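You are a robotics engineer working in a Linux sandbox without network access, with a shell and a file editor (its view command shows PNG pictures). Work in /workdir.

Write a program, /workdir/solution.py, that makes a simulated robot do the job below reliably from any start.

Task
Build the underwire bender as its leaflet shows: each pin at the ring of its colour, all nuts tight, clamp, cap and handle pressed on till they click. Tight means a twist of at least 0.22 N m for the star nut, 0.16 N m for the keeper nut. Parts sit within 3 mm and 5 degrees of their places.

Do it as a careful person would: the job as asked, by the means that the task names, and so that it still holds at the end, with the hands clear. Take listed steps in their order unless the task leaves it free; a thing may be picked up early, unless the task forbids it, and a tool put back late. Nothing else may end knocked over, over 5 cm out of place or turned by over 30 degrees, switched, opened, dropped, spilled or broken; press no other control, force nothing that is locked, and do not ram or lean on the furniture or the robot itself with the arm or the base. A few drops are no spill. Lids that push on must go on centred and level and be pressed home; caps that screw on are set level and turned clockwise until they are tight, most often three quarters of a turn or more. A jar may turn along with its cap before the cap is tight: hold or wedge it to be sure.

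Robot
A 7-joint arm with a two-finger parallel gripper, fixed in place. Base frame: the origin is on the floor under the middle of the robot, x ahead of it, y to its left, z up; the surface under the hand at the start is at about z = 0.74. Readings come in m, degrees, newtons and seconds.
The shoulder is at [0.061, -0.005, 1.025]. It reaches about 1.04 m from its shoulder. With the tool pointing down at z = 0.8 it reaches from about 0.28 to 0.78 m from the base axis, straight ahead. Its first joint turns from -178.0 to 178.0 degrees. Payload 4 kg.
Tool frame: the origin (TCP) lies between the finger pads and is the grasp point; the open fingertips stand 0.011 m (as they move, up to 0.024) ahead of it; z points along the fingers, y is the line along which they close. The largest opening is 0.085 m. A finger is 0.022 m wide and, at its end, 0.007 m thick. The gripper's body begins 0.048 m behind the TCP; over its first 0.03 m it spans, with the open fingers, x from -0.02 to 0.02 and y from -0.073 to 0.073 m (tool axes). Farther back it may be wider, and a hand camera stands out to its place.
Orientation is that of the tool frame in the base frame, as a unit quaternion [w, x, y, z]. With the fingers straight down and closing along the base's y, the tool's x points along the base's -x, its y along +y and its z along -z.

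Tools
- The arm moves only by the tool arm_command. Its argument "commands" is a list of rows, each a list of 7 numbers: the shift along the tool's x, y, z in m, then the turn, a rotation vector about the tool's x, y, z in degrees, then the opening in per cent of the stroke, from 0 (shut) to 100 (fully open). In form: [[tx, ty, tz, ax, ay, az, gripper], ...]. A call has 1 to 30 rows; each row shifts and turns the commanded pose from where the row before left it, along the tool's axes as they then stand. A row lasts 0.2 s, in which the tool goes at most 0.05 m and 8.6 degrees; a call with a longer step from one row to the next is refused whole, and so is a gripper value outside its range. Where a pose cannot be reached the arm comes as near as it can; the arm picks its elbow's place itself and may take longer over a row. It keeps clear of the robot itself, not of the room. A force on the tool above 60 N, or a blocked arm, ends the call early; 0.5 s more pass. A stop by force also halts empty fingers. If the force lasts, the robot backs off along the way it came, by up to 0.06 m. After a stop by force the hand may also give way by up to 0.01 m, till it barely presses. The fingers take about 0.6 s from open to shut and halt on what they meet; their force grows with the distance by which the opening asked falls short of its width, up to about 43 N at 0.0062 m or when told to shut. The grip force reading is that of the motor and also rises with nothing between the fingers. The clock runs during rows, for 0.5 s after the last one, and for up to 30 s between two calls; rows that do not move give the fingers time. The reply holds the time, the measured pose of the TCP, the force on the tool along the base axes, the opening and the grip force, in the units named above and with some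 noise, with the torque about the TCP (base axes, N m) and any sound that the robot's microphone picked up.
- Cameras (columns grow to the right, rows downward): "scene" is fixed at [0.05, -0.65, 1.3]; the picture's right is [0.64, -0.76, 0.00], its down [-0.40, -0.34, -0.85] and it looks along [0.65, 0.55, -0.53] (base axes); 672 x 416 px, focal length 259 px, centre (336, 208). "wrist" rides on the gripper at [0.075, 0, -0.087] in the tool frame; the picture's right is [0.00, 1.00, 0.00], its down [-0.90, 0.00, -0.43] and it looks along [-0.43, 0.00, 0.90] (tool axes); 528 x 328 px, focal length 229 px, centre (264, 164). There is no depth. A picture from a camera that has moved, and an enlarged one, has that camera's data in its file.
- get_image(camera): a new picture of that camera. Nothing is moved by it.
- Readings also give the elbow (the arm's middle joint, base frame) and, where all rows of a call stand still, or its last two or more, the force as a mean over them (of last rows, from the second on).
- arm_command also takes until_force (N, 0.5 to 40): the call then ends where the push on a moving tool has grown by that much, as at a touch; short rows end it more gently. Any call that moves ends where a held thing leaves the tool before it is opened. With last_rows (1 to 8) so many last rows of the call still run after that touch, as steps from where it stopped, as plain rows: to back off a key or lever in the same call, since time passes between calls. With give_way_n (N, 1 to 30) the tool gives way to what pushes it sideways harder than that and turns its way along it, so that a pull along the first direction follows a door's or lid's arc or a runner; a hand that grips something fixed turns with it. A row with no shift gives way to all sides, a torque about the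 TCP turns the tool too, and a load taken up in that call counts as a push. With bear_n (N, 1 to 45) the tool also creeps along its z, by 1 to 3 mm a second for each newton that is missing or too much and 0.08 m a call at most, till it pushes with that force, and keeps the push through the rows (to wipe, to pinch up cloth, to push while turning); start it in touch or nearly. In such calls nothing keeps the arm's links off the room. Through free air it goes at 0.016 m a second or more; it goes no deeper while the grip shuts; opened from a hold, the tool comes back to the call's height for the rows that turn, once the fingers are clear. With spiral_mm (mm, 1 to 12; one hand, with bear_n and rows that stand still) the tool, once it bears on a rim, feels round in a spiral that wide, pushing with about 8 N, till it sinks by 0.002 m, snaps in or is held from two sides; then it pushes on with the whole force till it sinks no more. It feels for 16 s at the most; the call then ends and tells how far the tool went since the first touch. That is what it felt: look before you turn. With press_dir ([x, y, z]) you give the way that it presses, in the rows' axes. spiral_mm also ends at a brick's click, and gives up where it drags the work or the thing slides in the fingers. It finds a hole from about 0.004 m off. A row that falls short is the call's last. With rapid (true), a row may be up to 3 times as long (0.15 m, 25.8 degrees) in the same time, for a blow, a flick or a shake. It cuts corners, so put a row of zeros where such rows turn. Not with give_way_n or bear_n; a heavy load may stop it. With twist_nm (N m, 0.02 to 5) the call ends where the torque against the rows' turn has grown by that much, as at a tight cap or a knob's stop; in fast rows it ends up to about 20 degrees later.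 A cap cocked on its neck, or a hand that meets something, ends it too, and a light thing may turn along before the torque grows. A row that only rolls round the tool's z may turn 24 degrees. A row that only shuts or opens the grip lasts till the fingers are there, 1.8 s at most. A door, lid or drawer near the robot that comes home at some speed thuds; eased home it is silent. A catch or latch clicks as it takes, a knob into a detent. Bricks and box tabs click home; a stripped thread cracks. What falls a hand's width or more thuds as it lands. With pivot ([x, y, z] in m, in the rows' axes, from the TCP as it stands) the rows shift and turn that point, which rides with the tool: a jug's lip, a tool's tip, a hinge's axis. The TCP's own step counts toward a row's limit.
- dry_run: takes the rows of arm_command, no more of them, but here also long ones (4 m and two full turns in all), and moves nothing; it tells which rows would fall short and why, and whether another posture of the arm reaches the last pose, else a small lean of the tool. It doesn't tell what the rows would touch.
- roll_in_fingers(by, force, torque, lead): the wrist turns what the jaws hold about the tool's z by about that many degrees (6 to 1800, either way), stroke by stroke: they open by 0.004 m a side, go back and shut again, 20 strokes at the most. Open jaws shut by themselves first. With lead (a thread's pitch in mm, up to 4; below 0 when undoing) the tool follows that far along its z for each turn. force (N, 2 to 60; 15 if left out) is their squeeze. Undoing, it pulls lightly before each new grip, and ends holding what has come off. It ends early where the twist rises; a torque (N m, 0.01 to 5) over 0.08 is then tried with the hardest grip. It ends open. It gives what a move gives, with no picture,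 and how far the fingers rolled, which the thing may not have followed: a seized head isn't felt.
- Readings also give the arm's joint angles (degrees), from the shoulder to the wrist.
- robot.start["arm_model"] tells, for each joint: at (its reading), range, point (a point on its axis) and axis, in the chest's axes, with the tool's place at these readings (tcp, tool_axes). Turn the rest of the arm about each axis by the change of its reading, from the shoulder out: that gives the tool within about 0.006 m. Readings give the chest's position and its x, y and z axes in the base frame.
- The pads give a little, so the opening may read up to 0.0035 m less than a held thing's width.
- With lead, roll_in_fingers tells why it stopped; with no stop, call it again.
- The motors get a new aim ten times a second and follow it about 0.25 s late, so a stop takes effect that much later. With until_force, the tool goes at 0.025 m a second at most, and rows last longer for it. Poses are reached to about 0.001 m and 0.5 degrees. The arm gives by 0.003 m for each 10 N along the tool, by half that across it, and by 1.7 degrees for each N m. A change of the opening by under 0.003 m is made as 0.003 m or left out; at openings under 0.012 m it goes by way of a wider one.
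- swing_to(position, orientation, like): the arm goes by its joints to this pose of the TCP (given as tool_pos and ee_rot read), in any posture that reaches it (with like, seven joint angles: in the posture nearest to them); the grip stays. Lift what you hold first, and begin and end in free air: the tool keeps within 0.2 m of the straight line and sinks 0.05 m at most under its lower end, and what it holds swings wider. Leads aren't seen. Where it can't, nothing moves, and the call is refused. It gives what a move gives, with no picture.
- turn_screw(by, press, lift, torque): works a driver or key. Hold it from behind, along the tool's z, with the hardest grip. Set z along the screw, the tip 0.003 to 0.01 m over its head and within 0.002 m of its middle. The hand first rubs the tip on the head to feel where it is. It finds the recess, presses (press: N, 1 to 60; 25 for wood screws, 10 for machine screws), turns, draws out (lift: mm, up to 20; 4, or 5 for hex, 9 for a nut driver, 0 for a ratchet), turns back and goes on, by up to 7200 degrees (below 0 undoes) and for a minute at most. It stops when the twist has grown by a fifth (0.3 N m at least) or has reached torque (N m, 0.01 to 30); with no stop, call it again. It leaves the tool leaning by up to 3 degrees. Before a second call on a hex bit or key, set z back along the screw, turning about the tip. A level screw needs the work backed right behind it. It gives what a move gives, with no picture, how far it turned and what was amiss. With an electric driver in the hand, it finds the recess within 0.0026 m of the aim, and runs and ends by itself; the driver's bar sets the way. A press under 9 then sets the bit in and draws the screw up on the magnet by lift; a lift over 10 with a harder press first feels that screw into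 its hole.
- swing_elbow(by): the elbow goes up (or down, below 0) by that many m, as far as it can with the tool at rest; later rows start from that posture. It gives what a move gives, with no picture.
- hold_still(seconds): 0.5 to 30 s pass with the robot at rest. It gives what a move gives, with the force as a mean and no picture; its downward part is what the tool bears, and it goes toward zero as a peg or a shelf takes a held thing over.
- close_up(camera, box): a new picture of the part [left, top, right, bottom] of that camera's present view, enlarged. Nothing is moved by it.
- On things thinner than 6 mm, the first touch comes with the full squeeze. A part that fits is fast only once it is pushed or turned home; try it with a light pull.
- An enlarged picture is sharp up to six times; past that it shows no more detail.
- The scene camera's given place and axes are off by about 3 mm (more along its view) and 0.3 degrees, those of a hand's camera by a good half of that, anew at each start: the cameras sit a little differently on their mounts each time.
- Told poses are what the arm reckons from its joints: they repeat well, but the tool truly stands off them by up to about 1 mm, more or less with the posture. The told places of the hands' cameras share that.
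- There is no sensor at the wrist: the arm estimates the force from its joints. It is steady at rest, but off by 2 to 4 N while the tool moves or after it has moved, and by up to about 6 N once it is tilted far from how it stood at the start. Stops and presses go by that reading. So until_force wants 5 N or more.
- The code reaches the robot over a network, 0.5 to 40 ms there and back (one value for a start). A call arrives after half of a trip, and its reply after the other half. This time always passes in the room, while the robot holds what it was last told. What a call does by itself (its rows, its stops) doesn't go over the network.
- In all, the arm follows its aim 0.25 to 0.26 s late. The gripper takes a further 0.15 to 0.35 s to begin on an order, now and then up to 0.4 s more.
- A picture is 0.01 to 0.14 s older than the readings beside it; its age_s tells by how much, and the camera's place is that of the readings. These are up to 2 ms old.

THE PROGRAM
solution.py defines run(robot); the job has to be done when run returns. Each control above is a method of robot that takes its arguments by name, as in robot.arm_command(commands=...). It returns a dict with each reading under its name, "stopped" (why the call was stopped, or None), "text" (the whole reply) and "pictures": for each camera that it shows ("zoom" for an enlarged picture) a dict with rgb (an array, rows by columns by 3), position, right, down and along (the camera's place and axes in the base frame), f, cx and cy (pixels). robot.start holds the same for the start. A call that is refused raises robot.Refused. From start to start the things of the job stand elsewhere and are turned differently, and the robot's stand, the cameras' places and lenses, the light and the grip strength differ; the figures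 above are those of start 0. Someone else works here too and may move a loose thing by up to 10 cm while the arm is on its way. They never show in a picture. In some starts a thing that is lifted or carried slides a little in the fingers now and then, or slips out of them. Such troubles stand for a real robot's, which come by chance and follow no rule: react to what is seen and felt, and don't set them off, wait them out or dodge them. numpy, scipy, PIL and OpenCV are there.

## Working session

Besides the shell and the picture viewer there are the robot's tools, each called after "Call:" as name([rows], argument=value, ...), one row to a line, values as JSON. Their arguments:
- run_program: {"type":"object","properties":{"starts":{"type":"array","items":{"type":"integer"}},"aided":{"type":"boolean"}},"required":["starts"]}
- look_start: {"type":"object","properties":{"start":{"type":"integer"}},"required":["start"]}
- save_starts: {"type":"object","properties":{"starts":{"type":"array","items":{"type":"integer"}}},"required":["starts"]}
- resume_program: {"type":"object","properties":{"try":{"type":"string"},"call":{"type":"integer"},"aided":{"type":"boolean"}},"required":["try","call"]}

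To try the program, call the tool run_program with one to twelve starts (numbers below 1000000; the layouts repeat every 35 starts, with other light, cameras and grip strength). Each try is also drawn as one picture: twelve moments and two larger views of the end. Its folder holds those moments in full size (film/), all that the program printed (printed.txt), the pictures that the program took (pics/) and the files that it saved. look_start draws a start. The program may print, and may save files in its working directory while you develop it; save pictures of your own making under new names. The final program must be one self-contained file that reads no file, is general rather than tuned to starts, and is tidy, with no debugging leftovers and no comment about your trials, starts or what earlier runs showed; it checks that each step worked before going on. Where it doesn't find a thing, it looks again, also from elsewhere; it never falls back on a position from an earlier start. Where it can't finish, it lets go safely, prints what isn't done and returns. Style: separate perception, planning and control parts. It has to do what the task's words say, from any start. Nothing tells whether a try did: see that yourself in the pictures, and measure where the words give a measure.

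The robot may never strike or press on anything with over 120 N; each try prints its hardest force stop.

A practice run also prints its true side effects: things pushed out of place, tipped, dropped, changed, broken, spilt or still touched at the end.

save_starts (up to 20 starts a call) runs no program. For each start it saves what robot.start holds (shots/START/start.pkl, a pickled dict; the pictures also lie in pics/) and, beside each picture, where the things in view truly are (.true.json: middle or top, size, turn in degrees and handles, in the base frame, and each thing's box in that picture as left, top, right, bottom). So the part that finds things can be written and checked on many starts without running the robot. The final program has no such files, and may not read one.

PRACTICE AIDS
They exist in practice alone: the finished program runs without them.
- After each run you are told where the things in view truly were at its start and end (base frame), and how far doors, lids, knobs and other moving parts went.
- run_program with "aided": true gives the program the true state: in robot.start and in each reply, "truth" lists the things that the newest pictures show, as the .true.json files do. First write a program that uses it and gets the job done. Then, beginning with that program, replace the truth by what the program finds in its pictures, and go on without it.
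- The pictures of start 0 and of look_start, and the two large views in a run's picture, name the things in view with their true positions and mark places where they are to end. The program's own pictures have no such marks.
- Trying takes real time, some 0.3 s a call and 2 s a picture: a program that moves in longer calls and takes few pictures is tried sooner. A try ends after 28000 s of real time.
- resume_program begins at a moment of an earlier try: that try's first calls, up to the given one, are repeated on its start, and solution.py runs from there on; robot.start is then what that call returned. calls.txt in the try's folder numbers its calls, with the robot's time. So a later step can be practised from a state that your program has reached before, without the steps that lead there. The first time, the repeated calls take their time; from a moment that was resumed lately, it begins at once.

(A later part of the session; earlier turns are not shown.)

Call:
run_program(starts=[42,54,47,39,36,37,38,51], aided=true)

```text
start 42: the program ran to its end; ended at 1128 s after 457 calls; force stops 0; side effects: none; picture: runs/025_start42/film.png
truly, at the start (base frame, m): thrust washer middle [0.411, 0.349, 0.744], turned -33.0 degrees; bending arm middle [0.602, 0.386, 0.757], turned 0.0 degrees; black lock pin middle [0.514, 0.074, 0.758], turned -159.0 degrees; green stop pin middle [0.609, 0.003, 0.78], turned -90.0 degrees; red stop pin middle [0.653, 0.003, 0.78], turned -90.0 degrees; wire former middle [0.617, 0.499, 0.751], turned 129.0 degrees; bending roller middle [0.397, 0.537, 0.747], turned 15.0 degrees; guide roller middle [0.465, 0.291, 0.747], turned 84.0 degrees; guide roller middle [0.41, 0.204, 0.747], turned -54.0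 degrees; guide roller middle [0.477, 0.015, 0.747], turned 106.0 degrees; keeper plate middle [0.429, 0.111, 0.744], turned 95.0 degrees; star nut middle [0.453, 0.433, 0.749], turned -59.0 degrees; wire clamp middle [0.517, 0.473, 0.748], turned 20.0 degrees; roller cap middle [0.519, 0.555, 0.746], turned 44.0 degrees; arm handle middle [0.692, -0.087, 0.752], turned -2.0 degrees; keeper nut middle [0.516, -0.182, 0.749], turned -114.0 degrees
truly, at the end (base frame, m): bending arm middle [0.569, 0.128, 0.781], turned -90.0 degrees; black lock pin middle [0.569, 0.094, 0.771], turned -166.0 degrees; green stop pin middle [0.643, 0.164, 0.762], turned -80.0 degrees; red stop pin middle [0.637, 0.23, 0.762], turned -70.0 degrees; wire former middle [0.569, 0.179, 0.785], turned -90.0 degrees; bending roller middle [0.569, 0.128, 0.781], turned 45.0 degrees; guide roller middle [0.504, 0.291, 0.78], turned 83.0 degrees; guide roller middle [0.53, 0.265, 0.78], turned -113.0 degrees; guide roller middle [0.53, 0.315, 0.78], turned 146.0 degrees; keeper plate middle [0.517, 0.29, 0.791], turned -90.0 degrees; star nut middle [0.569, 0.191, 0.805], turned -112.0 degrees; wire clamp middle [0.533, 0.197, 0.793], turned -60.0 degrees; roller cap middle [0.569, 0.128, 0.796], turned 34.0 degrees; arm handle middle [0.569, 0.06, 0.805], turned -38.0 degrees; keeper nut middle [0.53, 0.265, 0.804], turned -36.0 degrees; keeper nut middle [0.53, 0.315, 0.804], turned -155.0 degrees
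keeper nut: it cannot be set down as it is held; trying again
The bender is built.

start 54: the program ran to its end; ended at 1178 s after 499 calls; force stops 0; side effects: none; picture: runs/025_start54/film.png
truly, at the start (base frame, m): thrust washer middle [0.524, 0.206, 0.744], turned 5.0 degrees; bending arm middle [0.791, 0.055, 0.757], turned -84.0 degrees; black lock pin middle [0.652, -0.143, 0.748], turned 174.0 degrees; green stop pin middle [0.709, -0.097, 0.78], turned -90.0 degrees; red stop pin middle [0.753, -0.097, 0.78], turned -90.0 degrees; wire former middle [0.758, 0.315, 0.751], turned -179.0 degrees; bending roller middle [0.552, 0.358, 0.747], turned -74.0 degrees; guide roller middle [0.583, -0.129, 0.747], turned 20.0 degrees; guide roller middle [0.627, -0.228, 0.747], turned 40.0 degrees; guide roller middle [0.749, -0.152, 0.747], turned -162.0 degrees; keeper plate middle [0.529, 0.043, 0.744], turned -162.0 degrees; star nut middle [0.628, 0.332, 0.749], turned 139.0 degrees; wire clamp middle [0.571, 0.408, 0.748], turned -101.0 degrees; roller cap middle [0.636, 0.398, 0.746], turned -2.0 degrees; arm handle middle [0.873, -0.231, 0.752], turned -52.0 degrees; keeper nut middle [0.603, -0.05, 0.749], turned -73.0 degrees
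truly, at the end (base frame, m): bending arm middle [0.67, 0.028, 0.781], turned -90.0 degrees; black lock pin middle [0.669, -0.006, 0.771], turned 170.0 degrees; green stop pin middle [0.742, 0.064, 0.762], turned -70.0 degrees; red stop pin middle [0.737, 0.13, 0.762], turned -70.0 degrees; wire former middle [0.669, 0.079, 0.785], turned -90.0 degrees; bending roller middle [0.669, 0.029, 0.781], turned -23.0 degrees; guide roller middle [0.63, 0.215, 0.78], turned 101.0 degrees; guide roller middle [0.604, 0.19, 0.78], turned 118.0 degrees; keeper plate middle [0.617, 0.19, 0.791], turned -90.0 degrees; star nut middle [0.669, 0.091, 0.805], turned -27.0 degrees; wire clamp middle [0.633, 0.097, 0.793], turned -171.0 degrees; roller cap middle [0.67, 0.028, 0.796], turned 7.0 degrees; arm handle middle [0.67, -0.04, 0.805], turned 178.0 degrees; keeper nut middle [0.63, 0.165, 0.804], turned -105.0 degrees; keeper nut middle [0.63, 0.215, 0.804], turned -116.0 degrees; underwire bender leaflet middle [0.934, 0.108, 0.873], turned -89.0 degrees
The bender is built.

start 47: the program ran to its end; ended at 1177 s after 490 calls; force stops 0; side effects: none; picture: runs/025_start47/film.png
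truly, at the start (base frame, m): thrust washer middle [0.782, -0.27, 0.744], turned 175.0 degrees; bending arm middle [0.354, -0.269, 0.757], turned -152.0 degrees; black lock pin middle [0.168, -0.502, 0.766], turned -63.0 degrees; green stop pin middle [0.292, -0.57, 0.78], turned -135.0 degrees; red stop pin middle [0.323, -0.601, 0.78], turned -135.0 degrees; wire former middle [0.581, -0.295, 0.751], turned 177.0 degrees; bending roller middle [0.503, -0.077, 0.747], turned -84.0 degrees; guide roller middle [0.24, -0.484, 0.747], turned 153.0 degrees; keeper plate middle [0.306, -0.746, 0.744], turned 110.0 degrees; star nut middle [0.69, -0.169, 0.749], turned -143.0 degrees; wire clamp middle [0.464, -0.107, 0.748], turned -45.0 degrees; roller cap middle [0.631, -0.205, 0.746], turned 146.0 degrees; arm handle middle [0.38, -0.596, 0.771], turned -119.0 degrees; keeper nut middle [0.229, -0.649, 0.749], turned 147.0 degrees; underwire bender leaflet middle [0.62, -0.567, 0.873], turned -136.0 degrees
truly, at the end (base frame, m): bending arm middle [0.352, -0.453, 0.781], turned -135.0 degrees; black lock pin middle [0.328, -0.478, 0.771], turned -73.0 degrees; green stop pin middle [0.429, -0.48, 0.762], turned -114.0 degrees; red stop pin middle [0.471, -0.428, 0.762], turned -115.0 degrees; wire former middle [0.388, -0.417, 0.785], turned -135.0 degrees; bending roller middle [0.352, -0.453, 0.781], turned -23.0 degrees; guide roller middle [0.421, -0.329, 0.78], turned 137.0 degrees; keeper plate middle [0.429, -0.302, 0.791], turned -135.0 degrees; star nut middle [0.396, -0.409, 0.805], turned 160.0 degrees; wire clamp middle [0.375, -0.379, 0.793], turned -105.0 degrees; roller cap middle [0.352, -0.453, 0.796], turned 76.0 degrees; arm handle middle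 [0.304, -0.502, 0.805], turned -148.0 degrees; keeper nut middle [0.456, -0.293, 0.804], turned -130.0 degrees; keeper nut middle [0.421, -0.329, 0.804], turned -146.0 degrees; underwire bender leaflet middle [0.62, -0.567, 0.873], turned -136.0 degrees
keeper plate: a free move fell short (stopped in row 4: the held thing left the tool; the commanded pose is now the measured one); trying again
The bender is built.

start 39: the program ran to its end; ended at 1460 s after 684 calls; force stops 0; side effects: none; picture: runs/025_start39/film.png
truly, at the start (base frame, m): thrust washer middle [0.477, 0.293, 0.744], turned -39.0 degrees; bending arm middle [0.654, 0.392, 0.757], turned -2.0 degrees; black lock pin middle [0.62, 0.072, 0.766], turned 10.0 degrees; green stop pin middle [0.659, 0.003, 0.78], turned -90.0 degrees; red stop pin middle [0.703, 0.003, 0.78], turned -90.0 degrees; wire former middle [0.692, 0.509, 0.751], turned 82.0 degrees; bending roller middle [0.479, 0.467, 0.747], turned 25.0 degrees; guide roller middle [0.458, 0.221, 0.747], turned -119.0 degrees; guide roller middle [0.481, 0.168, 0.747], turned 17.0 degrees; guide roller middle [0.471, -0.048, 0.747], turned -20.0 degrees; keeper plate middle [0.515, -0.132, 0.744], turned -52.0 degrees; star nut middle [0.468, 0.378, 0.749], turned -59.0 degrees; wire clamp middle [0.523, 0.361, 0.748], turned 27.0 degrees; roller cap middle [0.537, 0.58, 0.746], turned -19.0 degrees; arm handle middle [0.804, -0.059, 0.752], turned 33.0 degrees; keeper nut middle [0.677, -0.054, 0.749], turned -18.0 degrees
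truly, at the end (base frame, m): bending arm middle [0.619, 0.128, 0.781], turned -90.0 degrees; black lock pin middle [0.619, 0.094, 0.771], turned 50.0 degrees; green stop pin middle [0.693, 0.164, 0.762], turned -80.0 degrees; red stop pin middle [0.686, 0.23, 0.762], turned -70.0 degrees; wire former middle [0.619, 0.179, 0.785], turned -90.0 degrees; bending roller middle [0.619, 0.129, 0.781], turned 64.0 degrees; guide roller middle [0.58, 0.315, 0.78], turned -109.0 degrees; guide roller middle [0.554, 0.29, 0.78], turned -9.0 degrees; keeper plate middle [0.567, 0.29, 0.791], turned -90.0 degrees; star nut middle [0.619, 0.191, 0.805], turned -104.0 degrees; wire clamp middle [0.583, 0.197, 0.793], turned -71.0 degrees; roller cap middle [0.619, 0.128, 0.796], turned -30.0 degrees; arm handle middle [0.619, 0.06, 0.805], turned 88.0 degrees; keeper nut middle [0.58, 0.265, 0.804], turned 97.0 degrees; keeper nut middle [0.58, 0.315, 0.804], turned 127.0 degrees; underwire bender leaflet middle [0.873, 0.209, 0.873], turned -89.0 degrees
keeper nut: it is not where it was seen; trying again
keeper nut: it is not where it was seen; trying again
keeper nut: it is not where it was seen; trying again
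keeper nut: it is not where it was seen; trying again
keeper nut: the fingers cannot get at it; trying again
The bender is built.

start 36: the program ran to its end; ended at 1187 s after 575 calls; force stops 0; side effects: wb nut0 on the floor; picture: runs/025_start36/film.png
truly, at the start (base frame, m): thrust washer middle [0.49, 0.152, 0.744], turned 61.0 degrees; bending arm middle [0.526, 0.28, 0.757], turned 0.0 degrees; black lock pin middle [0.505, 0.03, 0.766], turned 12.0 degrees; green stop pin middle [0.659, -0.097, 0.78], turned -90.0 degrees; red stop pin middle [0.703, -0.097, 0.78], turned -90.0 degrees; wire former middle [0.777, 0.412, 0.751], turned -148.0 degrees; bending roller middle [0.497, 0.428, 0.747], turned -139.0 degrees; guide roller middle [0.482, -0.171, 0.747], turned -4.0 degrees; guide roller middle [0.687, -0.213, 0.747], turned 84.0 degrees; guide roller middle [0.536, -0.117, 0.747], turned 120.0 degrees; keeper plate middle [0.474, -0.063, 0.744], turned 76.0 degrees; star nut middle [0.591, 0.335, 0.749], turned -18.0 degrees; wire clamp middle [0.548, 0.381, 0.748], turned 82.0 degrees; roller cap middle [0.656, 0.402, 0.746], turned -79.0 degrees; arm handle middle [0.763, -0.227, 0.752], turned -11.0 degrees; keeper nut middle [0.602, -0.14, 0.749], turned -118.0 degrees
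truly, at the end (base frame, m): bending arm middle [0.62, 0.028, 0.781], turned -89.0 degrees; black lock pin middle [0.62, -0.006, 0.772], turned 53.0 degrees; green stop pin middle [0.659, -0.097, 0.78], turned -90.0 degrees; red stop pin middle [0.703, -0.097, 0.78], turned -90.0 degrees; wire former middle [0.619, 0.079, 0.785], turned -90.0 degrees; bending roller middle [0.62, 0.029, 0.781], turned -88.0 degrees; guide roller middle [0.58, 0.165, 0.78], turned -14.0 degrees; guide roller middle [0.58, 0.215, 0.78], turned 144.0 degrees; guide roller middle [0.555, 0.19, 0.78], turned 137.0 degrees; keeper plate middle [0.568, 0.191, 0.791], turned -90.0 degrees; star nut middle [0.619, 0.091, 0.805], turned -58.0 degrees; wire clamp middle [0.583, 0.097, 0.793], turned 12.0 degrees; roller cap middle [0.62, 0.028, 0.796], turned -69.0 degrees; arm handle middle [0.62, -0.04, 0.805], turned -152.0 degrees; keeper nut middle [0.58, 0.215, 0.804], turned -24.0 degrees; end stop middle [0.544, 0.525, 0.747], turned -90.0 degrees
bending arm: a free move fell short (stopped in row 4: the held thing left the tool; the commanded pose is now the measured one); trying again
keeper nut: it cannot be set down as it is held; trying again
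keeper nut: a free move fell short (stopped in row 5: the held thing left the tool; the commanded pose is now the measured one); trying again
keeper nut: the fingers cannot get at it; trying again
keeper nut: the fingers cannot get at it; trying again
keeper nut: the fingers cannot get at it; trying again
keeper nut: it is not where it was seen; trying again
keeper nut: the fingers cannot get at it; trying again
keeper nut: the fingers cannot get at it; trying again
keeper nut: it is not where it was seen; trying again
keeper nut: it is not where it was seen; trying again
keeper nut: the fingers cannot get at it; trying again
keeper nut: the fingers cannot get at it; trying again
Giving up: the keeper nut could not be fitted. Not done: keeper nut, red stop pin, green stop pin.

start 37: the program ran to its end; ended at 1153 s after 475 calls; force stops 0; side effects: none; picture: runs/025_start37/film.png
truly, at the start (base frame, m): thrust washer middle [0.522, 0.305, 0.744], turned 130.0 degrees; bending arm middle [0.699, 0.349, 0.757], turned -3.0 degrees; black lock pin middle [0.606, 0.073, 0.766], turned 83.0 degrees; green stop pin middle [0.709, 0.003, 0.78], turned -90.0 degrees; red stop pin middle [0.753, 0.003, 0.78], turned -90.0 degrees; wire former middle [0.763, 0.477, 0.751], turned 80.0 degrees; bending roller middle [0.56, 0.524, 0.747], turned -17.0 degrees; guide roller middle [0.784, -0.043, 0.747], turned -173.0 degrees; guide roller middle [0.77, -0.13, 0.747], turned 62.0 degrees; guide roller middle [0.527, -0.012, 0.747], turned 140.0 degrees; keeper plate middle [0.524, 0.085, 0.744], turned 32.0 degrees; star nut middle [0.651, 0.428, 0.749], turned -6.0 degrees; wire clamp middle [0.568, 0.375, 0.748], turned 22.0 degrees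; roller cap middle [0.518, 0.454, 0.746], turned 38.0 degrees; arm handle middle [0.637, -0.092, 0.752], turned 108.0 degrees; keeper nut middle [0.682, -0.048, 0.749], turned -12.0 degrees
truly, at the end (base frame, m): bending arm middle [0.669, 0.128, 0.781], turned -90.0 degrees; black lock pin middle [0.669, 0.094, 0.771], turned 124.0 degrees; green stop pin middle [0.743, 0.164, 0.762], turned -80.0 degrees; red stop pin middle [0.737, 0.23, 0.762], turned -70.0 degrees; wire former middle [0.669, 0.179, 0.785], turned -90.0 degrees; bending roller middle [0.669, 0.128, 0.781], turned -158.0 degrees; guide roller middle [0.63, 0.265, 0.78], turned 72.0 degrees; guide roller middle [0.63, 0.315, 0.78], turned -179.0 degrees; keeper plate middle [0.617, 0.29, 0.791], turned -90.0 degrees; star nut middle [0.669, 0.191, 0.805], turned -45.0 degrees; wire clamp middle [0.633, 0.197, 0.793], turned -48.0 degrees; roller cap middle [0.669, 0.128, 0.796], turned 38.0 degrees; arm handle middle [0.67, 0.06, 0.805], turned 132.0 degrees; keeper nut middle [0.63, 0.265, 0.804], turned -13.0 degrees; keeper nut middle [0.63, 0.315, 0.804], turned -162.0 degrees; underwire bender leaflet middle [0.933, 0.169, 0.873], turned -88.0 degrees
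The bender is built.

start 38: the program ran to its end; ended at 655 s after 280 calls; force stops 0; side effects: none; picture: runs/025_start38/film.png
truly, at the start (base frame, m): thrust washer middle [0.56, 0.326, 0.744], turned 168.0 degrees; bending arm middle [0.662, 0.259, 0.757], turned 6.0 degrees; black lock pin middle [0.512, -0.008, 0.766], turned 119.0 degrees; green stop pin middle [0.709, -0.097, 0.78], turned -90.0 degrees; red stop pin middle [0.753, -0.097, 0.78], turned -90.0 degrees; wire former middle [0.719, 0.395, 0.751], turned -156.0 degrees; bending roller middle [0.572, 0.436, 0.747], turned 83.0 degrees; guide roller middle [0.595, -0.227, 0.747], turned 65.0 degrees; guide roller middle [0.5, -0.317, 0.747], turned -164.0 degrees; guide roller middle [0.525, -0.115, 0.747], turned -89.0 degrees; keeper plate middle [0.52, 0.07, 0.744], turned -37.0 degrees; star nut middle [0.629, 0.363, 0.749], turned -178.0 degrees; wire clamp middle [0.519, 0.428, 0.748], turned 33.0 degrees; roller cap middle [0.639, 0.478, 0.746], turned 101.0 degrees; arm handle middle [0.767, -0.151, 0.752], turned 172.0 degrees; keeper nut middle [0.8, -0.033, 0.749], turned 23.0 degrees
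truly, at the end (base frame, m): red stop pin middle [0.753, -0.097, 0.78], turned -90.0 degrees; wire former middle [0.669, 0.08, 0.785], turned -90.0 degrees; guide roller middle [0.595, -0.227, 0.747], turned 65.0 degrees; guide roller middle [0.5, -0.317, 0.747], turned -164.0 degrees; guide roller middle [0.525, -0.115, 0.747], turned -89.0 degrees; keeper plate middle [0.537, 0.271, 0.744], turned 30.0 degrees; star nut middle [0.669, 0.091, 0.805], turned 132.0 degrees; wire clamp middle [0.525, 0.343, 0.749], turned -170.0 degrees; roller cap middle [0.639, 0.478, 0.746], turned 101.0 degrees; arm handle middle [0.767, -0.151, 0.752], turned 172.0 degrees; keeper nut middle [0.8, -0.033, 0.749], turned 23.0 degrees; end stop middle [0.594, 0.525, 0.747], turned -90.0 degrees; weight cap middle [0.664, 0.53, 0.746], turned -90.0 degrees; magnet coil middle [0.594, 0.585, 0.76], turned -90.0 degrees; weight cap middle [0.726, 0.53, 0.746], turned -90.0 degrees; balance weight middle [0.664, 0.59, 0.749], turned -90.0 degrees
bending arm: a free move fell short (stopped in row 4: the held thing left the tool; the commanded pose is now the measured one); trying again
wire former: a free move fell short (it lags); trying again
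wire clamp: a free move fell short (stopped in row 2: the held thing left the tool; the commanded pose is now the measured one); trying again
wire clamp: it has shifted; trying again
wire clamp: it has shifted; trying again
wire clamp: it has shifted; trying again
wire clamp: it has shifted; trying again
wire clamp: it has shifted; trying again
wire clamp: it has shifted; trying again
wire clamp: it has shifted; trying again
wire clamp: it has shifted; trying again
wire clamp: it has shifted; trying again
Giving up: the wire clamp could not be fitted. Not done: wire clamp, arm handle, roller cap, guide roller, guide roller, guide roller, keeper plate, keeper nut, keeper nut, red stop pin, green stop pin.

start 51: the program ran to its end; ended at 1790 s after 981 calls; force stops 0; side effects: none; picture: runs/025_start51/film.png
truly, at the start (base frame, m): thrust washer middle [0.43, 0.151, 0.744], turned -127.0 degrees; bending arm middle [0.618, 0.208, 0.757], turned 1.0 degrees; black lock pin middle [0.539, -0.146, 0.771], turned 174.0 degrees; green stop pin middle [0.609, -0.147, 0.78], turned -90.0 degrees; red stop pin middle [0.653, -0.147, 0.78], turned -90.0 degrees; wire former middle [0.757, 0.356, 0.751], turned 59.0 degrees; bending roller middle [0.43, 0.488, 0.747], turned 0.0 degrees; guide roller middle [0.424, -0.02, 0.747], turned 61.0 degrees; guide roller middle [0.591, -0.23, 0.747], turned -104.0 degrees; guide roller middle [0.742, -0.277, 0.747], turned -104.0 degrees; keeper plate middle [0.812, -0.254, 0.744], turned 92.0 degrees; star nut middle [0.622, 0.321, 0.749], turned -75.0 degrees; wire clamp middle [0.449, 0.259, 0.748], turned 118.0 degrees; roller cap middle [0.454, 0.326, 0.746], turned -179.0 degrees; arm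 handle middle [0.658, -0.198, 0.752], turned 76.0 degrees; keeper nut middle [0.539, -0.2, 0.749], turned 109.0 degrees
truly, at the end (base frame, m): bending arm middle [0.569, -0.022, 0.781], turned -90.0 degrees; black lock pin middle [0.569, -0.056, 0.771], turned 143.0 degrees; green stop pin middle [0.609, -0.147, 0.78], turned -90.0 degrees; wire former middle [0.569, 0.029, 0.785], turned -90.0 degrees; bending roller middle [0.57, -0.022, 0.781], turned 70.0 degrees; guide roller middle [0.53, 0.115, 0.78], turned 32.0 degrees; guide roller middle [0.504, 0.14, 0.78], turned 155.0 degrees; keeper plate middle [0.517, 0.141, 0.791], turned -90.0 degrees; star nut middle [0.569, 0.041, 0.805], turned -129.0 degrees; wire clamp middle [0.533, 0.047, 0.793], turned 58.0 degrees; roller cap middle [0.569, -0.022, 0.796], turned 101.0 degrees; arm handle middle [0.569, -0.09, 0.805], turned -149.0 degrees; keeper nut middle [0.539, -0.2, 0.749], turned 109.0 degrees; keeper nut middle [0.53, 0.165, 0.804], turned -61.0 degrees; end stop middle [0.494, 0.475, 0.747], turned -90.0 degrees; weight cap middle [0.564, 0.48, 0.746], turned -90.0 degrees
black lock pin: it is not where it was seen; trying again
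keeper nut: it cannot be set down as it is held; trying again
keeper nut: it cannot be set down as it is held; trying again
keeper nut: it is not where it was seen; trying again
keeper nut: it is not where it was seen; trying again
keeper nut: the fingers cannot get at it; trying again
keeper nut: it is not where it was seen; trying again
keeper nut: it cannot be set down as it is held; trying again
keeper nut: it is not where it was seen; trying again
keeper nut: it is not where it was seen; trying again
keeper nut: it is not where it was seen; trying again
keeper nut: the fingers cannot get at it; trying again
keeper nut: it is not where it was seen; trying again
keeper nut: the fingers cannot get at it; trying again
keeper nut: the fingers cannot get at it; trying again
keeper nut: it is not where it was seen; trying again
keeper nut: it is not where it was seen; trying again
keeper nut: the fingers cannot get at it; trying again
keeper nut: the fingers cannot get at it; trying again
keeper nut: the fingers cannot get at it; trying again
Giving up: the keeper nut could not be fitted. Not done: keeper nut, red stop pin, green stop pin.
```

```bash
cd /workdir && ./lg 025_start36 260 | awk '/STEP 13/,0' | head -90
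```

```text
 706.8 c377 STEP 13 keeper nut
 708.1 c378  choose keeper nut [380.  -27.9  -7.1] direct cost 0.0 [-30.  -0.  -0.] [20. -0. -0.] pinch 23.5
 713.1 c380   inspect 82 0.49/10 [-0.13  0.45 -0.26] 0.0 deg at [380.  -27.9  -7.1] true [([230.7, -16.4, -6.7], 0, -118.0)]
 716.5 c382    down left 0.1  F [-0.1  1.7  1.7]
 717.6 c383   grasped w 22.7 j [-21.  56.  16.  70. -16.  55.   9.]
 722.9 c386   hold 83 0.58 [-0.61  0.31  0.02] [ 0.17 -0.37 -0.01] w 22.7
 722.9 c387   seat 84 [-0.02 -0.37  0.45] entry [0. 0. 0.]
 728.9 c392    down left 7.3 touch F [0.7 2.6 1.3]
 728.9 c392   lowered True [-0.71 -0.07  6.29] j [25. 46.  4. 78. -3. 56.  0.]
 790.0 c393     ! roll_in_fingers   {'fingers rolled': 910.0, 'strokes': 6} j [  45.   51.   43.   80.  -37.   63. -166.] w 35.2 z 830.2 F [0.3 1.4 0.7]
 860.1 c394     ! roll_in_fingers   {'fingers rolled': 900.0, 'strokes': 6} j [  45.   51.   43.   80.  -37.   62. -167.] w 35.2 z 829.8 F [0.8 2.  1.3]
 898.3 c395     ! roll_in_fingers  the twist at the wrist rose to the torque asked for {'fingers rolled': 296.0, 'strokes': 4} j [ 32.  46.  18.  80. -15.  55. -78.] w 34.8 z 829.8 F [-0.2  1.6  0.4]
 915.2 c410   wring True idle [-0.14 -0.18 -0.19] [0.54]
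 915.2 c410   tighten True [-0.31 -0.37  3.89]
 919.3 c414   on peg 85 True 0.58 0.58 0.57 0.23 [-0.23 -0.02  0.7 ] yaw 0.0 true [([230.7, -16.4, -6.7], 0, -118.0)]
 919.3 c414 STEP 14 keeper nut
 919.3 c414  choose keeper nut [231.  -17.2  -7.4] direct cost 0.5 [-80.  -0.  -0.] [30. -0. -0.] pinch 23.5
 923.8 c416   inspect 86 0.49/10 [-0.09  1.2  -0.2 ] 0.0 deg at [231.  -17.2  -7.4] true [([230.7, -16.4, -6.7], 0, -118.0)]
 927.2 c418    down left -0.3  F [1.1 1.5 1.7]
 928.3 c419   grasped w 22.7 j [ -4.  52.  18.  82. -19.  49. -52.]
 933.8 c422   hold 87 0.58 [-1.76  0.33  1.56] [-0.04 -4.67  0.01] w 22.7
 933.8 c422 >>> keeper nut: it cannot be set down as it is held; trying again
 937.3 c424   hold 88 0.58 [-0.    0.12  0.03] [-0.4   2.27 -0.  ] w 22.7
 939.0 c426    down left -0.4  F [0.  0.8 2.5]
 941.1 c428  choose keeper nut [-132. -144.   -7.] direct cost 0.0 [30. -0. -0.] [30.  0. -0.] pinch 23.5
 942.7 c430   inspect 89 0.50/10 [ 1.82  1.71 -0.34] 0.0 deg at [-132. -144.   -7.] true [([-134.2, -141.7, -6.7], 0, -6.0)]
 946.0 c432    down left -0.0  F [0.1 2.1 2. ]
 947.1 c433   grasped w 22.7 j [ 24.  43.  -6. 100.   7.  37.  -4.]
 949.4 c435     ! arm_command  stopped in row 5: the held thing left the tool; the commanded pose is now the measured one  j [13. 43. -7. 81.  5. 57.  8.] w 0.0 z 853.5 F [0.2 1.9 0.8]
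 949.4 c435 >>> keeper nut: a free move fell short (stopped in row 5: the held thing left the tool; the commanded pose is now the measured one); trying again
 950.5 c436     ! arm_command   {'heard': 'thud, thud, thud'} j [13. 43. -7. 81.  5. 57.  8.] w 32.0 z 853.4 F [-0.3  2.4  1. ]
 951.4 c438   on peg 90 False 0.12 0.10 0.10 0.10 False False true [([-388.8, 517.0, -743.7], 90, 26.0)]
 951.4 c438   search keeper nut [-74. -39.  39.]
 964.0 c449   inventory leaflet [-30.  217.1 117.3] lean 60; pin rack [188.   40.2   0.8] lean 0; keeper nut [ 36.3 -17.3   9. ] lean 0; red stop pin [187.9  84.2  24.5] lean 0; green stop pin [187.8  40.2  24.6] lean 0 clutter 7299 cpu 51 MB 312
 964.0 c449 >>> keeper nut: the fingers cannot get at it; trying again
 964.0 c449   search keeper nut [-74. -39.  39.]
 983.1 c459   inventory leaflet [-30.  217.1 117.3] lean 60; pin rack [188.   40.2   0.8] lean 0; keeper nut [ 36.3 -17.3   9. ] lean 0; red stop pin [187.9  84.2  24.5] lean 0; green stop pin [187.8  40.2  24.6] lean 0 clutter 7299 cpu 60 MB 312
 983.1 c459 >>> keeper nut: the fingers cannot get at it; trying again
 983.1 c459   search keeper nut [-74. -39.  39.]
1002.7 c469   inventory leaflet [-30.  217.1 117.3] lean 60; pin rack [188.   40.2   0.8] lean 0; keeper nut [41.2 22.3 11.8] lean 89; red stop pin [187.9  84.2  24.5] lean 0; green stop pin [187.8  40.2  24.6] lean 0 clutter 7299 cpu 69 MB 312
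1002.7 c469 >>> keeper nut: the fingers cannot get at it; trying again
1002.7 c469   search keeper nut [-74. -39.  39.]
1024.2 c479   inventory leaflet [-30.  217.1 117.3] lean 60; pin rack [188.   40.2   0.8] lean 0; keeper nut [  8.3 -78.8   7.2] lean 81; red stop pin [187.9  84.2  24.5] lean 0; green stop pin [187.8  40.2  24.6] lean 0 clutter 7299 cpu 81 MB 312
1024.2 c479  choose keeper nut [  8.3 -78.8   7.2] stage to [-126.2 -145.    15.9] lean 90 cost 26.8 [-1. -0. -0.] [100.  -9.   0.] pinch 23.5
1032.5 c481   inspect 111 0.18/56 [17.07 -3.84  0.02] 169.0 deg at [  8.3 -78.8   7.2] true [([-388.8, 518.0, -744.7], 90, 26.0)]
1032.5 c481 >>> keeper nut: it is not where it was seen; trying again
1032.5 c481   search keeper nut [-74. -39.  39.]
1044.4 c491   inventory leaflet [-30.  217.1 117.3] lean 60; pin rack [188.   40.2   0.8] lean 0; keeper nut [24.1 29.5  9. ] lean 180; red stop pin [187.9  84.2  24.5] lean 0; green stop pin [187.8  40.2  24.6] lean 0 clutter 7299 cpu 88 MB 312
1044.4 c491 >>> keeper nut: the fingers cannot get at it; trying again
1044.4 c491   search keeper nut [-74. -39.  39.]
1061.3 c501   inventory leaflet [-30.  217.1 117.3] lean 60; pin rack [188.   40.2   0.8] lean 0; keeper nut [ 28.6 -37.6  11.9] lean 88; red stop pin [187.9  84.2  24.5] lean 0; green stop pin [187.8  40.2  24.6] lean 0 clutter 7299 cpu 94 MB 312
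1061.3 c501 >>> keeper nut: the fingers cannot get at it; trying again
1061.3 c501   search keeper nut [-74. -39.  39.]
1077.2 c511   inventory leaflet [-30.  217.1 117.3] lean 60; pin rack [188.   40.2   0.8] lean 0; keeper nut [ 37.9 -77.3   7.7] lean 87; red stop pin [187.9  84.2  24.5] lean 0; green stop pin [187.8  40.2  24.6] lean 0 clutter 7299 cpu 101 MB 312
1077.2 c511  choose keeper nut [ 37.9 -77.3   7.7] stage to [ 151.9 -119.3   16.1] lean 90 cost 27.7 [-0. -0. -0.] [-100.    3.   -0.] pinch 23.5
1085.0 c513   inspect 127 0.19/56 [-1.34 -2.79 -0.02] 10.1 deg at [ 37.9 -77.3   7.7] true [([-388.8, 518.0, -744.7], 90, 26.0)]
1085.0 c513 >>> keeper nut: it is not where it was seen; trying again
1085.0 c513   search keeper nut [-74. -39.  39.]
1096.9 c523   inventory leaflet [-30.  217.1 117.3] lean 60; pin rack [188.   40.2   0.8] lean 0; keeper nut [ 24.7 -78.   11.5] lean 89; red stop pin [187.9  84.2  24.5] lean 0; green stop pin [187.8  40.2  24.6] lean 0 clutter 7299 cpu 108 MB 312
1096.9 c523  choose keeper nut [ 24.7 -78.   11.5] stage to [ 159.2 -119.4    9.8] lean 90 cost 19.2 [ 0. -0. -0.] [-80.  -1.  -0.] pinch 23.5
1105.3 c525   inspect 133 0.20/56 [ 4.38 -0.46  0.1 ] 0.8 deg at [ 24.7 -78.   11.5] true [([-388.8, 518.0, -744.7], 90, 26.0)]
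1105.3 c525 >>> keeper nut: it is not where it was seen; trying again
1105.3 c525   search keeper nut [-74. -39.  39.]
1117.9 c536   inventory leaflet [-30.  217.1 117.3] lean 60; pin rack [188.   40.2   0.8] lean 0; keeper nut [16.5 34.3  9. ] lean 0; red stop pin [187.9  84.2  24.5] lean 0; green stop pin [187.8  40.2  24.6] lean 0 clutter 7299 cpu 115 MB 312
1117.9 c536 >>> keeper nut: the fingers cannot get at it; trying again
1127.3 c537   search keeper nut [-74. -39.  39.]
1172.7 c573   inventory leaflet [-30.  217.1 117.3] lean 60; pin rack [188.   40.2   0.8] lean 0; keeper nut [ 0.  39.9  9. ] lean 0; red stop pin [187.9  84.3  24.6] lean 0; green stop pin [188.   39.9  24.6] lean 0 clutter 7299 cpu 132 MB 312
1172.7 c573 >>> keeper nut: the fingers cannot get at it; trying again
1172.7 c573 >>> Giving up: the keeper nut could not be fitted. Not done: keeper nut, red stop pin, green stop pin.
1187.3 c575 END cpu 137 MB 312
```

```bash
cd /workdir && grep -h "wring" runs/025_start*/log.txt | cut -c1-200; grep -h "END cpu" runs/025_start*/log.txt
```

```text
 446.0 c181   wring True idle [-0.11 -0.08 -0.05] [-0.16  0.31  0.2   0.4   0.27  0.18  0.17 -0.03]
 915.2 c410   wring True idle [-0.14 -0.18 -0.19] [0.54]
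 427.1 c162   wring True idle [-0.02 -0.01 -0.01] [0.12 0.34 0.42 0.58]
 900.0 c401   wring True idle [-0.07  0.04 -0.16] [0.28 0.42]
1109.8 c437   wring True idle [-0.11 -0.01 -0.05] [0.29 0.38]
 473.5 c189   wring True idle [ 0.02 -0.01 -0.05] [-0.06  0.24  0.26  0.19  0.09  0.06  0.08  0.04 -0.1   0.33]
 414.8 c163   wring True idle [0.18 0.04 0.13] [0.31 0.38 0.36 0.43 0.32 0.05]
 875.0 c402   wring True idle [-0.04  0.05 -0.03] [0.34 0.37 0.19 0.32 0.18]
1412.0 c643   wring True idle [0.09 0.05 0.17] [ 0.22  0.23  0.19  0.08  0.04 -0.16 -0.03  0.36  0.37]
 431.5 c160   wring True idle [-0.19 -0.11 -0.12] [0.39 0.38 0.69]
 851.4 c362   wring True idle [ 0.03  0.04 -0.09] [0.38]
1088.1 c421   wring True idle [-0.01  0.13  0.1 ] [0.36 0.33 0.2  0.11]
 430.2 c163   wring True idle [-0.08  0.18  0.11] [0.47 0.29 0.41 0.39 0.17]
 931.2 c421   wring True idle [0.08 0.1  0.09] [0.32 0.25 0.08]
1137.5 c454   wring True idle [-0.13 -0.19 -0.08] [0.51]
 486.8 c204   wring True idle [0.23 0.25 0.22] [ 0.28  0.25  0.06  0.04 -0.01 -0.01 -0.12 -0.23  0.13  0.28]
1132.6 c564   wring True idle [0.38 0.25 0.29] [0.38]
 430.4 c165   wring True idle [-0.02 -0.08 -0.1 ] [ 0.29  0.07  0.01  0.01 -0.13 -0.19 -0.18  0.2   0.23  0.14]
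 927.6 c428   wring True idle [-0.02  0.01 -0.04] [ 0.24  0.22  0.23  0.08  0.08 -0.1  -0.15  0.27  0.24  0.19]
1139.9 c464   wring True idle [0.08 0.04 0.06] [0.45]
1187.3 c575 END cpu 137 MB 312
1152.6 c475 END cpu 41 MB 314
 655.2 c280 END cpu 78 MB 313
1460.3 c684 END cpu 123 MB 315
1128.2 c457 END cpu 46 MB 314
1176.5 c490 END cpu 44 MB 314
1790.2 c981 END cpu 258 MB 314
1177.9 c499 END cpu 45 MB 315
```

```bash
cd /workdir && ./lg 025_start38 250 | awk '/STEP 1 /,/STEP 2 /' ; ./lg 025_start38 250 | awk '/STEP 3 /,/STEP 4 /'; ./lg 025_start38 250 | awk '/STEP 6 /,0' | head -40
```

```text
 104.2 c52 STEP 1 bending arm
 105.8 c53  choose bending arm [-167.4   -7.5    1.4] direct cost 12.3 [70. -0. -0.] [-27.  -0.   0.] pinch 8.0
 108.9 c55   inspect 21 0.83/1 [-0.19  0.28 -0.  ] 0.0 deg at [-167.4   -7.5    1.4] true [([-167.4, -6.3, 1.8], 0, 6.0)]
 112.0 c57    down left -0.4  F [ 0.4 -0.4  1. ]
 113.1 c58   grasped w 8.0 j [24. 62.  1. 53. -1. 65. 47.]
 115.3 c60     ! arm_command  stopped in row 4: the held thing left the tool; the commanded pose is now the measured one  j [21. 54.  4. 54. -4. 72. 33.] w 0.0 z 861.2 F [-0.7 -0.5 -0.5]
 115.3 c60 >>> bending arm: a free move fell short (stopped in row 4: the held thing left the tool; the commanded pose is now the measured one); trying again
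 117.3 c62   search bending arm [-122.3   -6.    88.2]
 129.9 c73   inventory leaflet [-37.4 253.  116.1] lean 60; pin rack [187.7  40.1   1. ] lean 0; bending arm [-160.7   -8.9    1.3] lean 0; black lock pin [  98.6 -156.9   10.9] lean 0; wire former [-303.5   49.9   -5.5] lean 0; star nut [-272.1  -39
 129.9 c73  choose bending arm [-160.7   -8.9    1.3] direct cost 13.0 [90. -0. -0.] [ 4. -0.  0.] pinch 8.0
 138.9 c75   inspect 27 0.82/1 [-0.08  0.02  0.18] 0.0 deg at [-160.7   -8.9    1.3] true [([-160.4, -8.3, 1.8], 0, -4.0)]
 141.9 c77    down left -0.5  F [ 1.1 -0.4  1.8]
 143.1 c78   grasped w 8.0 j [ 14.  64. -21.  54.  21.  65.  56.]
 147.5 c81   hold 28 0.90 [0.04 0.25 0.01] [-0.07  0.41  0.04] w 8.0
 147.5 c82   seat 29 [-0.13  0.06  0.  ] entry [0. 0. 0.]
 151.3 c84    down left 1.6  F [-0.5 -0.7  2.6]
 151.3 c84   lowered True [ 0.2  -0.18  0.61] j [ 0. 55. -5. 66.  5. 60. -1.]
 153.3 c87   on peg 30 True 0.83 0.82 0.79 0.73 0.60 0.33 0.30 0.16 0.15 0.15 0.14 0.11 0.10 0.09 0.09 [0.18 0.1  0.22] yaw -0.1 true [([63.6, 0.5, 25.8], 0, -90.0)]
 153.3 c87 STEP 2 black lock pin
 195.1 c110 STEP 3 wire former
 195.1 c110  choose wire former [-303.5   49.9   -5.5] direct cost 6.6 [20. 20. -0.] [86. 20.  0.] pinch 32.0
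 200.4 c112 >>> wire former: a free move fell short (it lags); trying again
 200.4 c112  choose wire former [-303.5   49.9   -5.5] direct cost 6.6 [20. 20. -0.] [86. 20.  0.] pinch 32.0
 202.0 c114   inspect 35 0.76/1 [-0.01 -0.14  0.17] 0.1 deg at [-303.5   49.9   -5.5] true [([-303.4, 50.8, -4.2], 0, -156.0)]
 205.0 c116    down left 0.6  F [ 1.2 -1.6  0.3]
 206.2 c117   grasped w 31.8 j [ 32.  66.  -2.  48.   9.  46. -17.]
 210.6 c120   hold 36 0.79 [-0.14  0.12 -0.01] [-0.14 -0.73 -0.01] w 31.8
 210.6 c121   seat 37 [-0.01  0.41  0.12] entry [0. 0. 0.]
 217.3 c126    down left 0.5  F [ 1.1 -2.2 -0.5]
 217.3 c126   lowered True [-0.48  0.1  -0.45] j [-19.  59. -36.  69.  12.  56.  78.]
 219.4 c129   on peg 38 True 0.83 0.82 0.80 0.53 0.54 0.54 0.52 0.49 0.42 0.38 0.36 0.35 [-0.57 -0.51  0.1 ] yaw 0.1 true [([11.6, 0.5, 29.8], 0, -90.0)]
 219.4 c129 STEP 4 star nut
 495.8 c207 STEP 6 wire clamp
 495.8 c207  choose wire clamp [-336.3 -149.4   -7.9] direct cost 3.1 [40. -0. -0.] [-30.  -0.   0.] pinch 18.0
 499.7 c209   inspect 47 0.72/1 [-0.2   0.22 -0.  ] 0.0 deg at [-336.3 -149.4   -7.9] true [([-336.6, -149.2, -7.2], 0, 33.0)]
 502.7 c211    down left 0.4  F [0.6 0.1 0.8]
 503.8 c212   grasped w 17.5 j [40. 59. -6. 63.  6. 58. -6.]
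 505.0 c213     ! arm_command  stopped in row 2: the held thing left the tool; the commanded pose is now the measured one  j [40. 55. -6. 61.  6. 64. -6.] w 0.0 z 817.7 F [ 0.7 -1.2  1.9]
 505.0 c213 >>> wire clamp: a free move fell short (stopped in row 2: the held thing left the tool; the commanded pose is now the measured one); trying again
 507.2 c215   search wire clamp [-337.5 -149.9   42.4]
 519.8 c226   inventory leaflet [-37.4 253.  116.1] lean 60; pin rack [187.7  40.1   1. ] lean 0; wire clamp [-372.7 -189.8   -7.1] lean 93; arm handle [242.1  98.6  -4.2] lean 88; roller cap [-386.3  -30.1   -9.7] lean 0; guide roller [ 407.6 -168.6
 519.8 c226  choose wire clamp [-372.7 -189.8   -7.1] stage to [-252.8 -144.1    9.8] lean 90 cost 17.9 [-44.  -0.  -0.] [100.  -3.   0.] pinch 18.0
 527.7 c228   inspect 53 0.50/56 [-0.49  0.04 -0.13] 1.3 deg at [-372.7 -189.8   -7.1] true [([-371.6, -189.2, -6.2], 88, 47.0)]
 531.8 c230    down left 0.6  F [ 0.7 -0.6  2. ]
 532.9 c231   grasped w 17.8 j [ 48.  59.   0.  64.  -0.  58. -91.]
 538.7 c234   hold 54 0.68 [-0.07 -0.26  0.06] [0.09 0.91 0.  ] w 17.8
 540.7 c236    down left 1.5 touch F [-0.2 -1.1  0.8]
 544.6 c239  choose wire clamp [-252. -144.   -7.] stage to [-235.4 -146.9   11.5] lean 0 cost 30.8 [100.  50.  -0.] [-100.  -40.    0.] pinch 18.0
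 549.7 c241   inspect 55 0.55/56 [  2.88 -14.63  -0.77] 179.6 deg at [-252. -144.   -7.] true [([-251.5, -143.3, -6.2], 88, -170.0)]
 549.7 c241 >>> wire clamp: it has shifted; trying again
 553.6 c242  choose wire clamp [-253.1 -144.    -7.8] stage to [-237.7 -127.     9.8] lean 0 cost 38.6 [100. -40.  -0.] [140.  50.  -0.] pinch 18.0
 559.7 c244   inspect 56 0.55/56 [-1.75 11.17 -0.64] 179.6 deg at [-253.1 -144.    -7.8] true [([-251.5, -143.3, -6.2], 88, -170.0)]
 559.7 c244 >>> wire clamp: it has shifted; trying again
 562.3 c245  choose keeper plate [  20.7 -149.5  -11.6] stage to [-180.  -132.     7.3] lean 0 cost 4.6 [-36.  -0.  -0.] [30.  0. -0.] pinch 46.0
 567.4 c247   inspect 57 0.85/1 [-0.42  0.25 -0.29] 0.1 deg at [  20.7 -149.5  -11.6] true [([21.4, -148.5, -11.2], 0, -37.0)]
 570.4 c249    down left -0.0  F [ 1.9 -2.3 -1.1]
 572.0 c250   grasped w 45.5 j [ 26.  45.  27. 103. -31.  40. -18.]
 576.1 c253   hold 58 0.89 [0.53 0.29 0.05] [0.25 0.15 0.07] w 45.5
 577.7 c255    down left 1.6  F [ 0.2 -1.4  2.5]
 579.8 c257  choose wire clamp [-248.5 -142.9   -8.4] stage to [-243.7 -147.6   11.5] lean 0 cost 38.9 [100.  50.  -0.] [-100.  -40.    0.] pinch 18.0
 586.2 c259   inspect 59 0.61/56 [  1.64 -10.77  -0.38] 179.6 deg at [-248.5 -142.9   -8.4] true [([-251.5, -143.3, -6.2], 88, -170.0)]
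 586.2 c259 >>> wire clamp: it has shifted; trying again
 589.9 c260  choose wire clamp [-253.5 -144.1   -8.8] stage to [-249.7 -127.     9.8] lean 0 cost 38.7 [100. -40.  -0.] [140.  50.  -0.] pinch 18.0
 596.4 c262   inspect 60 0.57/56 [-1.49  9.8  -0.02] 179.7 deg at [-253.5 -144.1   -8.8] true [([-251.5, -143.3, -6.2], 88, -170.0)]
 596.4 c262 >>> wire clamp: it has shifted; trying again
 599.0 c263  choose wire clamp [-247.6 -142.7   -8.8] stage to [-249.7 -127.     9.8] lean 0 cost 38.8 [-80. -40.  -0.] [140.  50.  -0.] pinch 18.0
 610.4 c266   inspect 61 0.65/56 [ 1.23 -7.87  0.69] 179.7 deg at [-247.6 -142.7   -8.8] true [([-251.5, -143.3, -6.2], 88, -170.0)]
 610.4 c266 >>> wire clamp: it has shifted; trying again
 612.5 c267  choose wire clamp [-255.5 -144.3   -8.1] stage to [-249.7 -127.     9.8] lean 0 cost 38.7 [100. -40.  -0.] [140.  50.  -0.] pinch 18.0
 623.8 c270   inspect 62 0.56/56 [-1.33  8.44 -0.43] 179.8 deg at [-255.5 -144.3   -8.1] true [([-251.5, -143.3, -6.2], 88, -170.0)]
 623.8 c270 >>> wire clamp: it has shifted; trying again
 623.8 c270  choose wire clamp [-248.1 -142.8   -8.5] stage to [-243.7 -147.6   11.5] lean 0 cost 38.8 [100.  50.  -0.] [-100.  -40.    0.] pinch 18.0
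```

```bash
cd /workdir && ./lg 025_start51 250 | awk '/STEP 13 /,0' | sed 's/leaflet.*pin rack[^;]*;//; s/red stop pin.*clutter/clutter/' | head -75
```

```text
 747.7 c407 STEP 13 keeper nut
 750.0 c408  choose keeper nut [344.  -40.6  -6.9] direct cost 0.0 [-30.  -0.  -0.] [20.  0.  0.] pinch 23.5
 756.0 c410   inspect 93 0.45/10 [-0.24 -0.44 -0.28] 0.0 deg at [344.  -40.6  -6.9] true [([345.0, -40.2, -6.8], 0, -144.0)]
 759.3 c412    down left -1.0  F [1.2 0.3 0.3]
 760.6 c413   grasped w 23.0 j [-12.  55.  39.  83. -39.  55.  31.]
 765.3 c416   hold 94 0.59 [-2.33 -0.35  2.55] [ 0.26 -5.1  -0.02] w 23.0
 765.3 c416 >>> keeper nut: it cannot be set down as it is held; trying again
 768.3 c418   hold 95 0.60 [ 0.02  0.04 -0.01] [-0.03 -0.22  0.  ] w 23.0
 769.9 c420    down left -0.1  F [ 0.4  0.2 -0.6]
 773.1 c423  choose keeper nut [-204.  -36.   -7.] direct cost 0.0 [30. -0. -0.] [20. -0.  0.] pinch 23.5
 774.7 c425   inspect 96 0.43/10 [ 1.52  0.28 -0.21] 0.0 deg at [-204.  -36.   -7.] true [([-205.0, -33.5, -6.8], 0, -85.0)]
 777.9 c427    down left 0.7  F [ 0.2  0.8 -0.1]
 779.0 c428   grasped w 23.8 j [ 37.  49.  18.  88. -18.  46.  18.]
 781.9 c431   hold 97 0.57 [-2.05 -0.49  2.24] [ 0.75 -5.25 -0.05] w 23.8
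 781.9 c431 >>> keeper nut: it cannot be set down as it is held; trying again
 784.9 c433   hold 98 0.60 [-0.    0.11 -0.01] [-0.23  0.11 -0.  ] w 23.8
 786.5 c435    down left -0.3  F [-0.3  0.6 -0.8]
 788.5 c437  choose keeper nut [-204.  -36.   -7.] direct cost 0.0 [30. -0. -0.] [20.  0. -0.] pinch 23.5
 790.1 c439   inspect 99 0.41/10 [ 2.76  0.31 -0.14] 0.0 deg at [-204.  -36.   -7.] true [([-204.0, -32.5, -6.8], 0, -83.0)]
 790.1 c439 >>> keeper nut: it is not where it was seen; trying again
 790.1 c439  choose keeper nut [240.7 -29.9  -7.1] direct cost 0.1 [-50.  -0.  -0.] [20.  0.  0.] pinch 23.5
 795.0 c441   inspect 100 0.39/10 [-0.15  0.01  0.03] 0.0 deg at [240.7 -29.9  -7.1] true [([241.0, -29.3, -6.8], 0, 109.0)]
 795.0 c441 >>> keeper nut: it is not where it was seen; trying again
 797.0 c442   search keeper nut [240.9 -30.   -7.2]
 845.5 c479   inventory  keeper nut [ 34.  -75.6  10. ] lean 79; keeper nut [ -0.  -75.5  10.3] lean 79; red stop pin [187.9  84.   24.2] lean 0; green stop pin [187.4  40.3  24
 845.5 c479 >>> keeper nut: the fingers cannot get at it; trying again
 845.5 c479  choose keeper nut [ -0.  -75.5  10.3] stage to [-208.5  -17.2   15.8] lean 90 cost 26.7 [-0. -0. -0.] [-40.  11.  -0.] pinch 23.5
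 857.6 c481   inspect 117 0.19/56 [-11.88   0.22  -0.  ] 179.7 deg at [ -0.  -75.5  10.3] true [([-204.0, -32.5, -6.8], 0, -83.0)]
 857.6 c481 >>> keeper nut: it is not where it was seen; trying again
 857.6 c481   search keeper nut [240.9 -30.   -7.2]
 907.0 c518   inventory  keeper nut [240.7 -30.1  -7.1] lean 0; keeper nut [-204.2  -33.    -7.4] lean 0; red stop pin [187.9  84.   24.2] lean 0; green stop pin [187.4  40.3  2
 907.0 c518  choose keeper nut [-204.2  -33.    -7.4] direct cost 0.0 [30. -0. -0.] [20. -0.  0.] pinch 23.5
 918.0 c520   inspect 134 0.46/10 [-0.2   0.35 -0.17] 0.0 deg at [-204.2  -33.    -7.4] true [([-204.0, -32.5, -6.8], 0, -83.0)]
 921.2 c522    down left -0.0  F [ 0.   0.8 -0.1]
 922.4 c523   grasped w 23.0 j [24. 49. -5. 87.  6. 45. -2.]
 925.2 c526   hold 135 0.58 [-2.   -0.09  1.75] [-0.81 -4.85  0.04] w 23.0
 925.2 c526 >>> keeper nut: it cannot be set down as it is held; trying again
 928.3 c528   hold 136 0.62 [-0.01  0.07  0.02] [-0.49  0.06 -0.  ] w 23.0
 929.9 c530    down left -0.1  F [-0.4  1.  -0.1]
 932.0 c532  choose keeper nut [-204.  -36.   -7.] direct cost 0.0 [30. -0. -0.] [20. -0.  0.] pinch 23.5
 933.6 c534   inspect 137 0.44/10 [ 2.18  1.79 -0.23] 0.0 deg at [-204.  -36.   -7.] true [([-206.0, -33.5, -6.8], 0, -81.0)]
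 936.8 c536    down left 0.4  F [ 1.   0.7 -1. ]
 937.9 c537   grasped w 22.6 j [24. 49. -5. 87.  6. 44. -2.]
 940.8 c540   hold 138 0.55 [-1.12 -0.24 -0.01] [-0.32 -2.5   0.  ] w 22.6
 940.8 c541   seat 139 [ 0.22 -0.03 -0.09] entry [0. 0. 0.]
 946.5 c546    down left 8.5 touch F [-1.2 -1.5 -0.4]
 946.5 c546   lowered True [-1.   -0.45  7.48] j [17. 39. -4. 93.  3. 48. -2.]
1007.9 c547     ! roll_in_fingers   {'fingers rolled': 920.0, 'strokes': 6} j [  48.   46.   49.   95.  -40.   57. -167.] w 34.7 z 830.4 F [ 0.3  0.3 -1.2]
1078.3 c548     ! roll_in_fingers   {'fingers rolled': 900.0, 'strokes': 6} j [  48.   47.   49.   95.  -40.   57. -167.] w 34.7 z 828.9 F [ 0.1  1.5 -1.4]
1115.7 c549     ! roll_in_fingers  the twist at the wrist rose to the torque asked for {'fingers rolled': 296.0, 'strokes': 4} j [ 32.  40.  20.  94. -16.  48. -74.] w 34.3 z 827.7 F [ 0.   0.4 -0.8]
1132.6 c564   wring True idle [0.38 0.25 0.29] [0.38]
1132.6 c564   tighten True [-0.9  -0.35  2.98]
1137.0 c568   on peg 140 True 0.62 0.62 0.59 0.31 [0.3  0.19 0.51] yaw -0.0 true [([-124.0, -38.5, 48.2], 0, -61.0)]
1137.0 c568 STEP 14 keeper nut
1137.0 c568  choose keeper nut [240.7 -30.1  -7.1] direct cost 0.1 [-50.  -0.  -0.] [0. 0. 0.] pinch 23.5
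1140.9 c570   inspect 141 0.41/10 [ 0.22 -0.33  0.12] 0.0 deg at [240.7 -30.1  -7.1] true [([241.0, -29.3, -6.8], 0, 109.0)]
1140.9 c570 >>> keeper nut: it is not where it was seen; trying again
1140.9 c570   search keeper nut [240.9 -30.   -7.2]
1189.3 c607   inventory  keeper nut [-165.3  146.9   -1.8] lean 100; clutter 6716 cpu 102 MB 3
1189.3 c607  choose keeper nut [-165.3  146.9   -1.8] stage to [-210.     4.8   19.8] lean 90 cost 61.6 [ 0. 30. -0.] [-40.  20.   0.] pinch 23.5
1201.4 c609   inspect 158 0.29/56 [ 6.76  4.11 -0.03] 10.7 deg at [-165.3  146.9   -1.8] true [([-124.0, -38.5, 48.2], 0, -61.0)]
1201.4 c609 >>> keeper nut: it is not where it was seen; trying again
1201.4 c609   search keeper nut [240.9 -30.   -7.2]
1252.0 c646   inventory  keeper nut [-35.4  93.5   6.7] lean 89; clutter 6716 cpu 117 MB 314
1252.0 c646  choose keeper nut [-35.4  93.5   6.7] stage to [-206.2    9.4   16.2] lean 90 cost 25.4 [-1. -0. -0.] [-40.   1.   0.] pinch 23.5
1263.1 c648   inspect 175 0.11/56 [-20.19  -4.57   0.09] 170.9 deg at [-35.4  93.5   6.7] true [([-124.0, -38.5, 48.2], 0, -61.0)]
1263.1 c648 >>> keeper nut: it is not where it was seen; trying again
1263.1 c648   search keeper nut [240.9 -30.   -7.2]
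1310.7 c683   inventory  keeper nut [ 6.  42.7  9. ] lean 180; clutter 6716 cpu 133 MB 314
1310.7 c683 >>> keeper nut: the fingers cannot get at it; trying again
1310.7 c683   search keeper nut [240.9 -30.   -7.2]
1369.8 c719   inventory  keeper nut [ 44.9 -76.    8.4] lean 81; clutter 6716 cpu 149 MB 314
1369.8 c719  choose keeper nut [ 44.9 -76.    8.4] stage to [257.6 -63.1  15.9] lean 90 cost 27.1 [ 0. -0. -0.] [60.  9.  0.] pinch 23.5
1381.0 c721   inspect 208 0.22/56 [ 4.58 -1.5   0.09] 5.3 deg at [ 44.9 -76.    8.4] true [([-124.0, -38.5, 48.2], 0, -61.0)]
1381.0 c721 >>> keeper nut: it is not where it was seen; trying again
```

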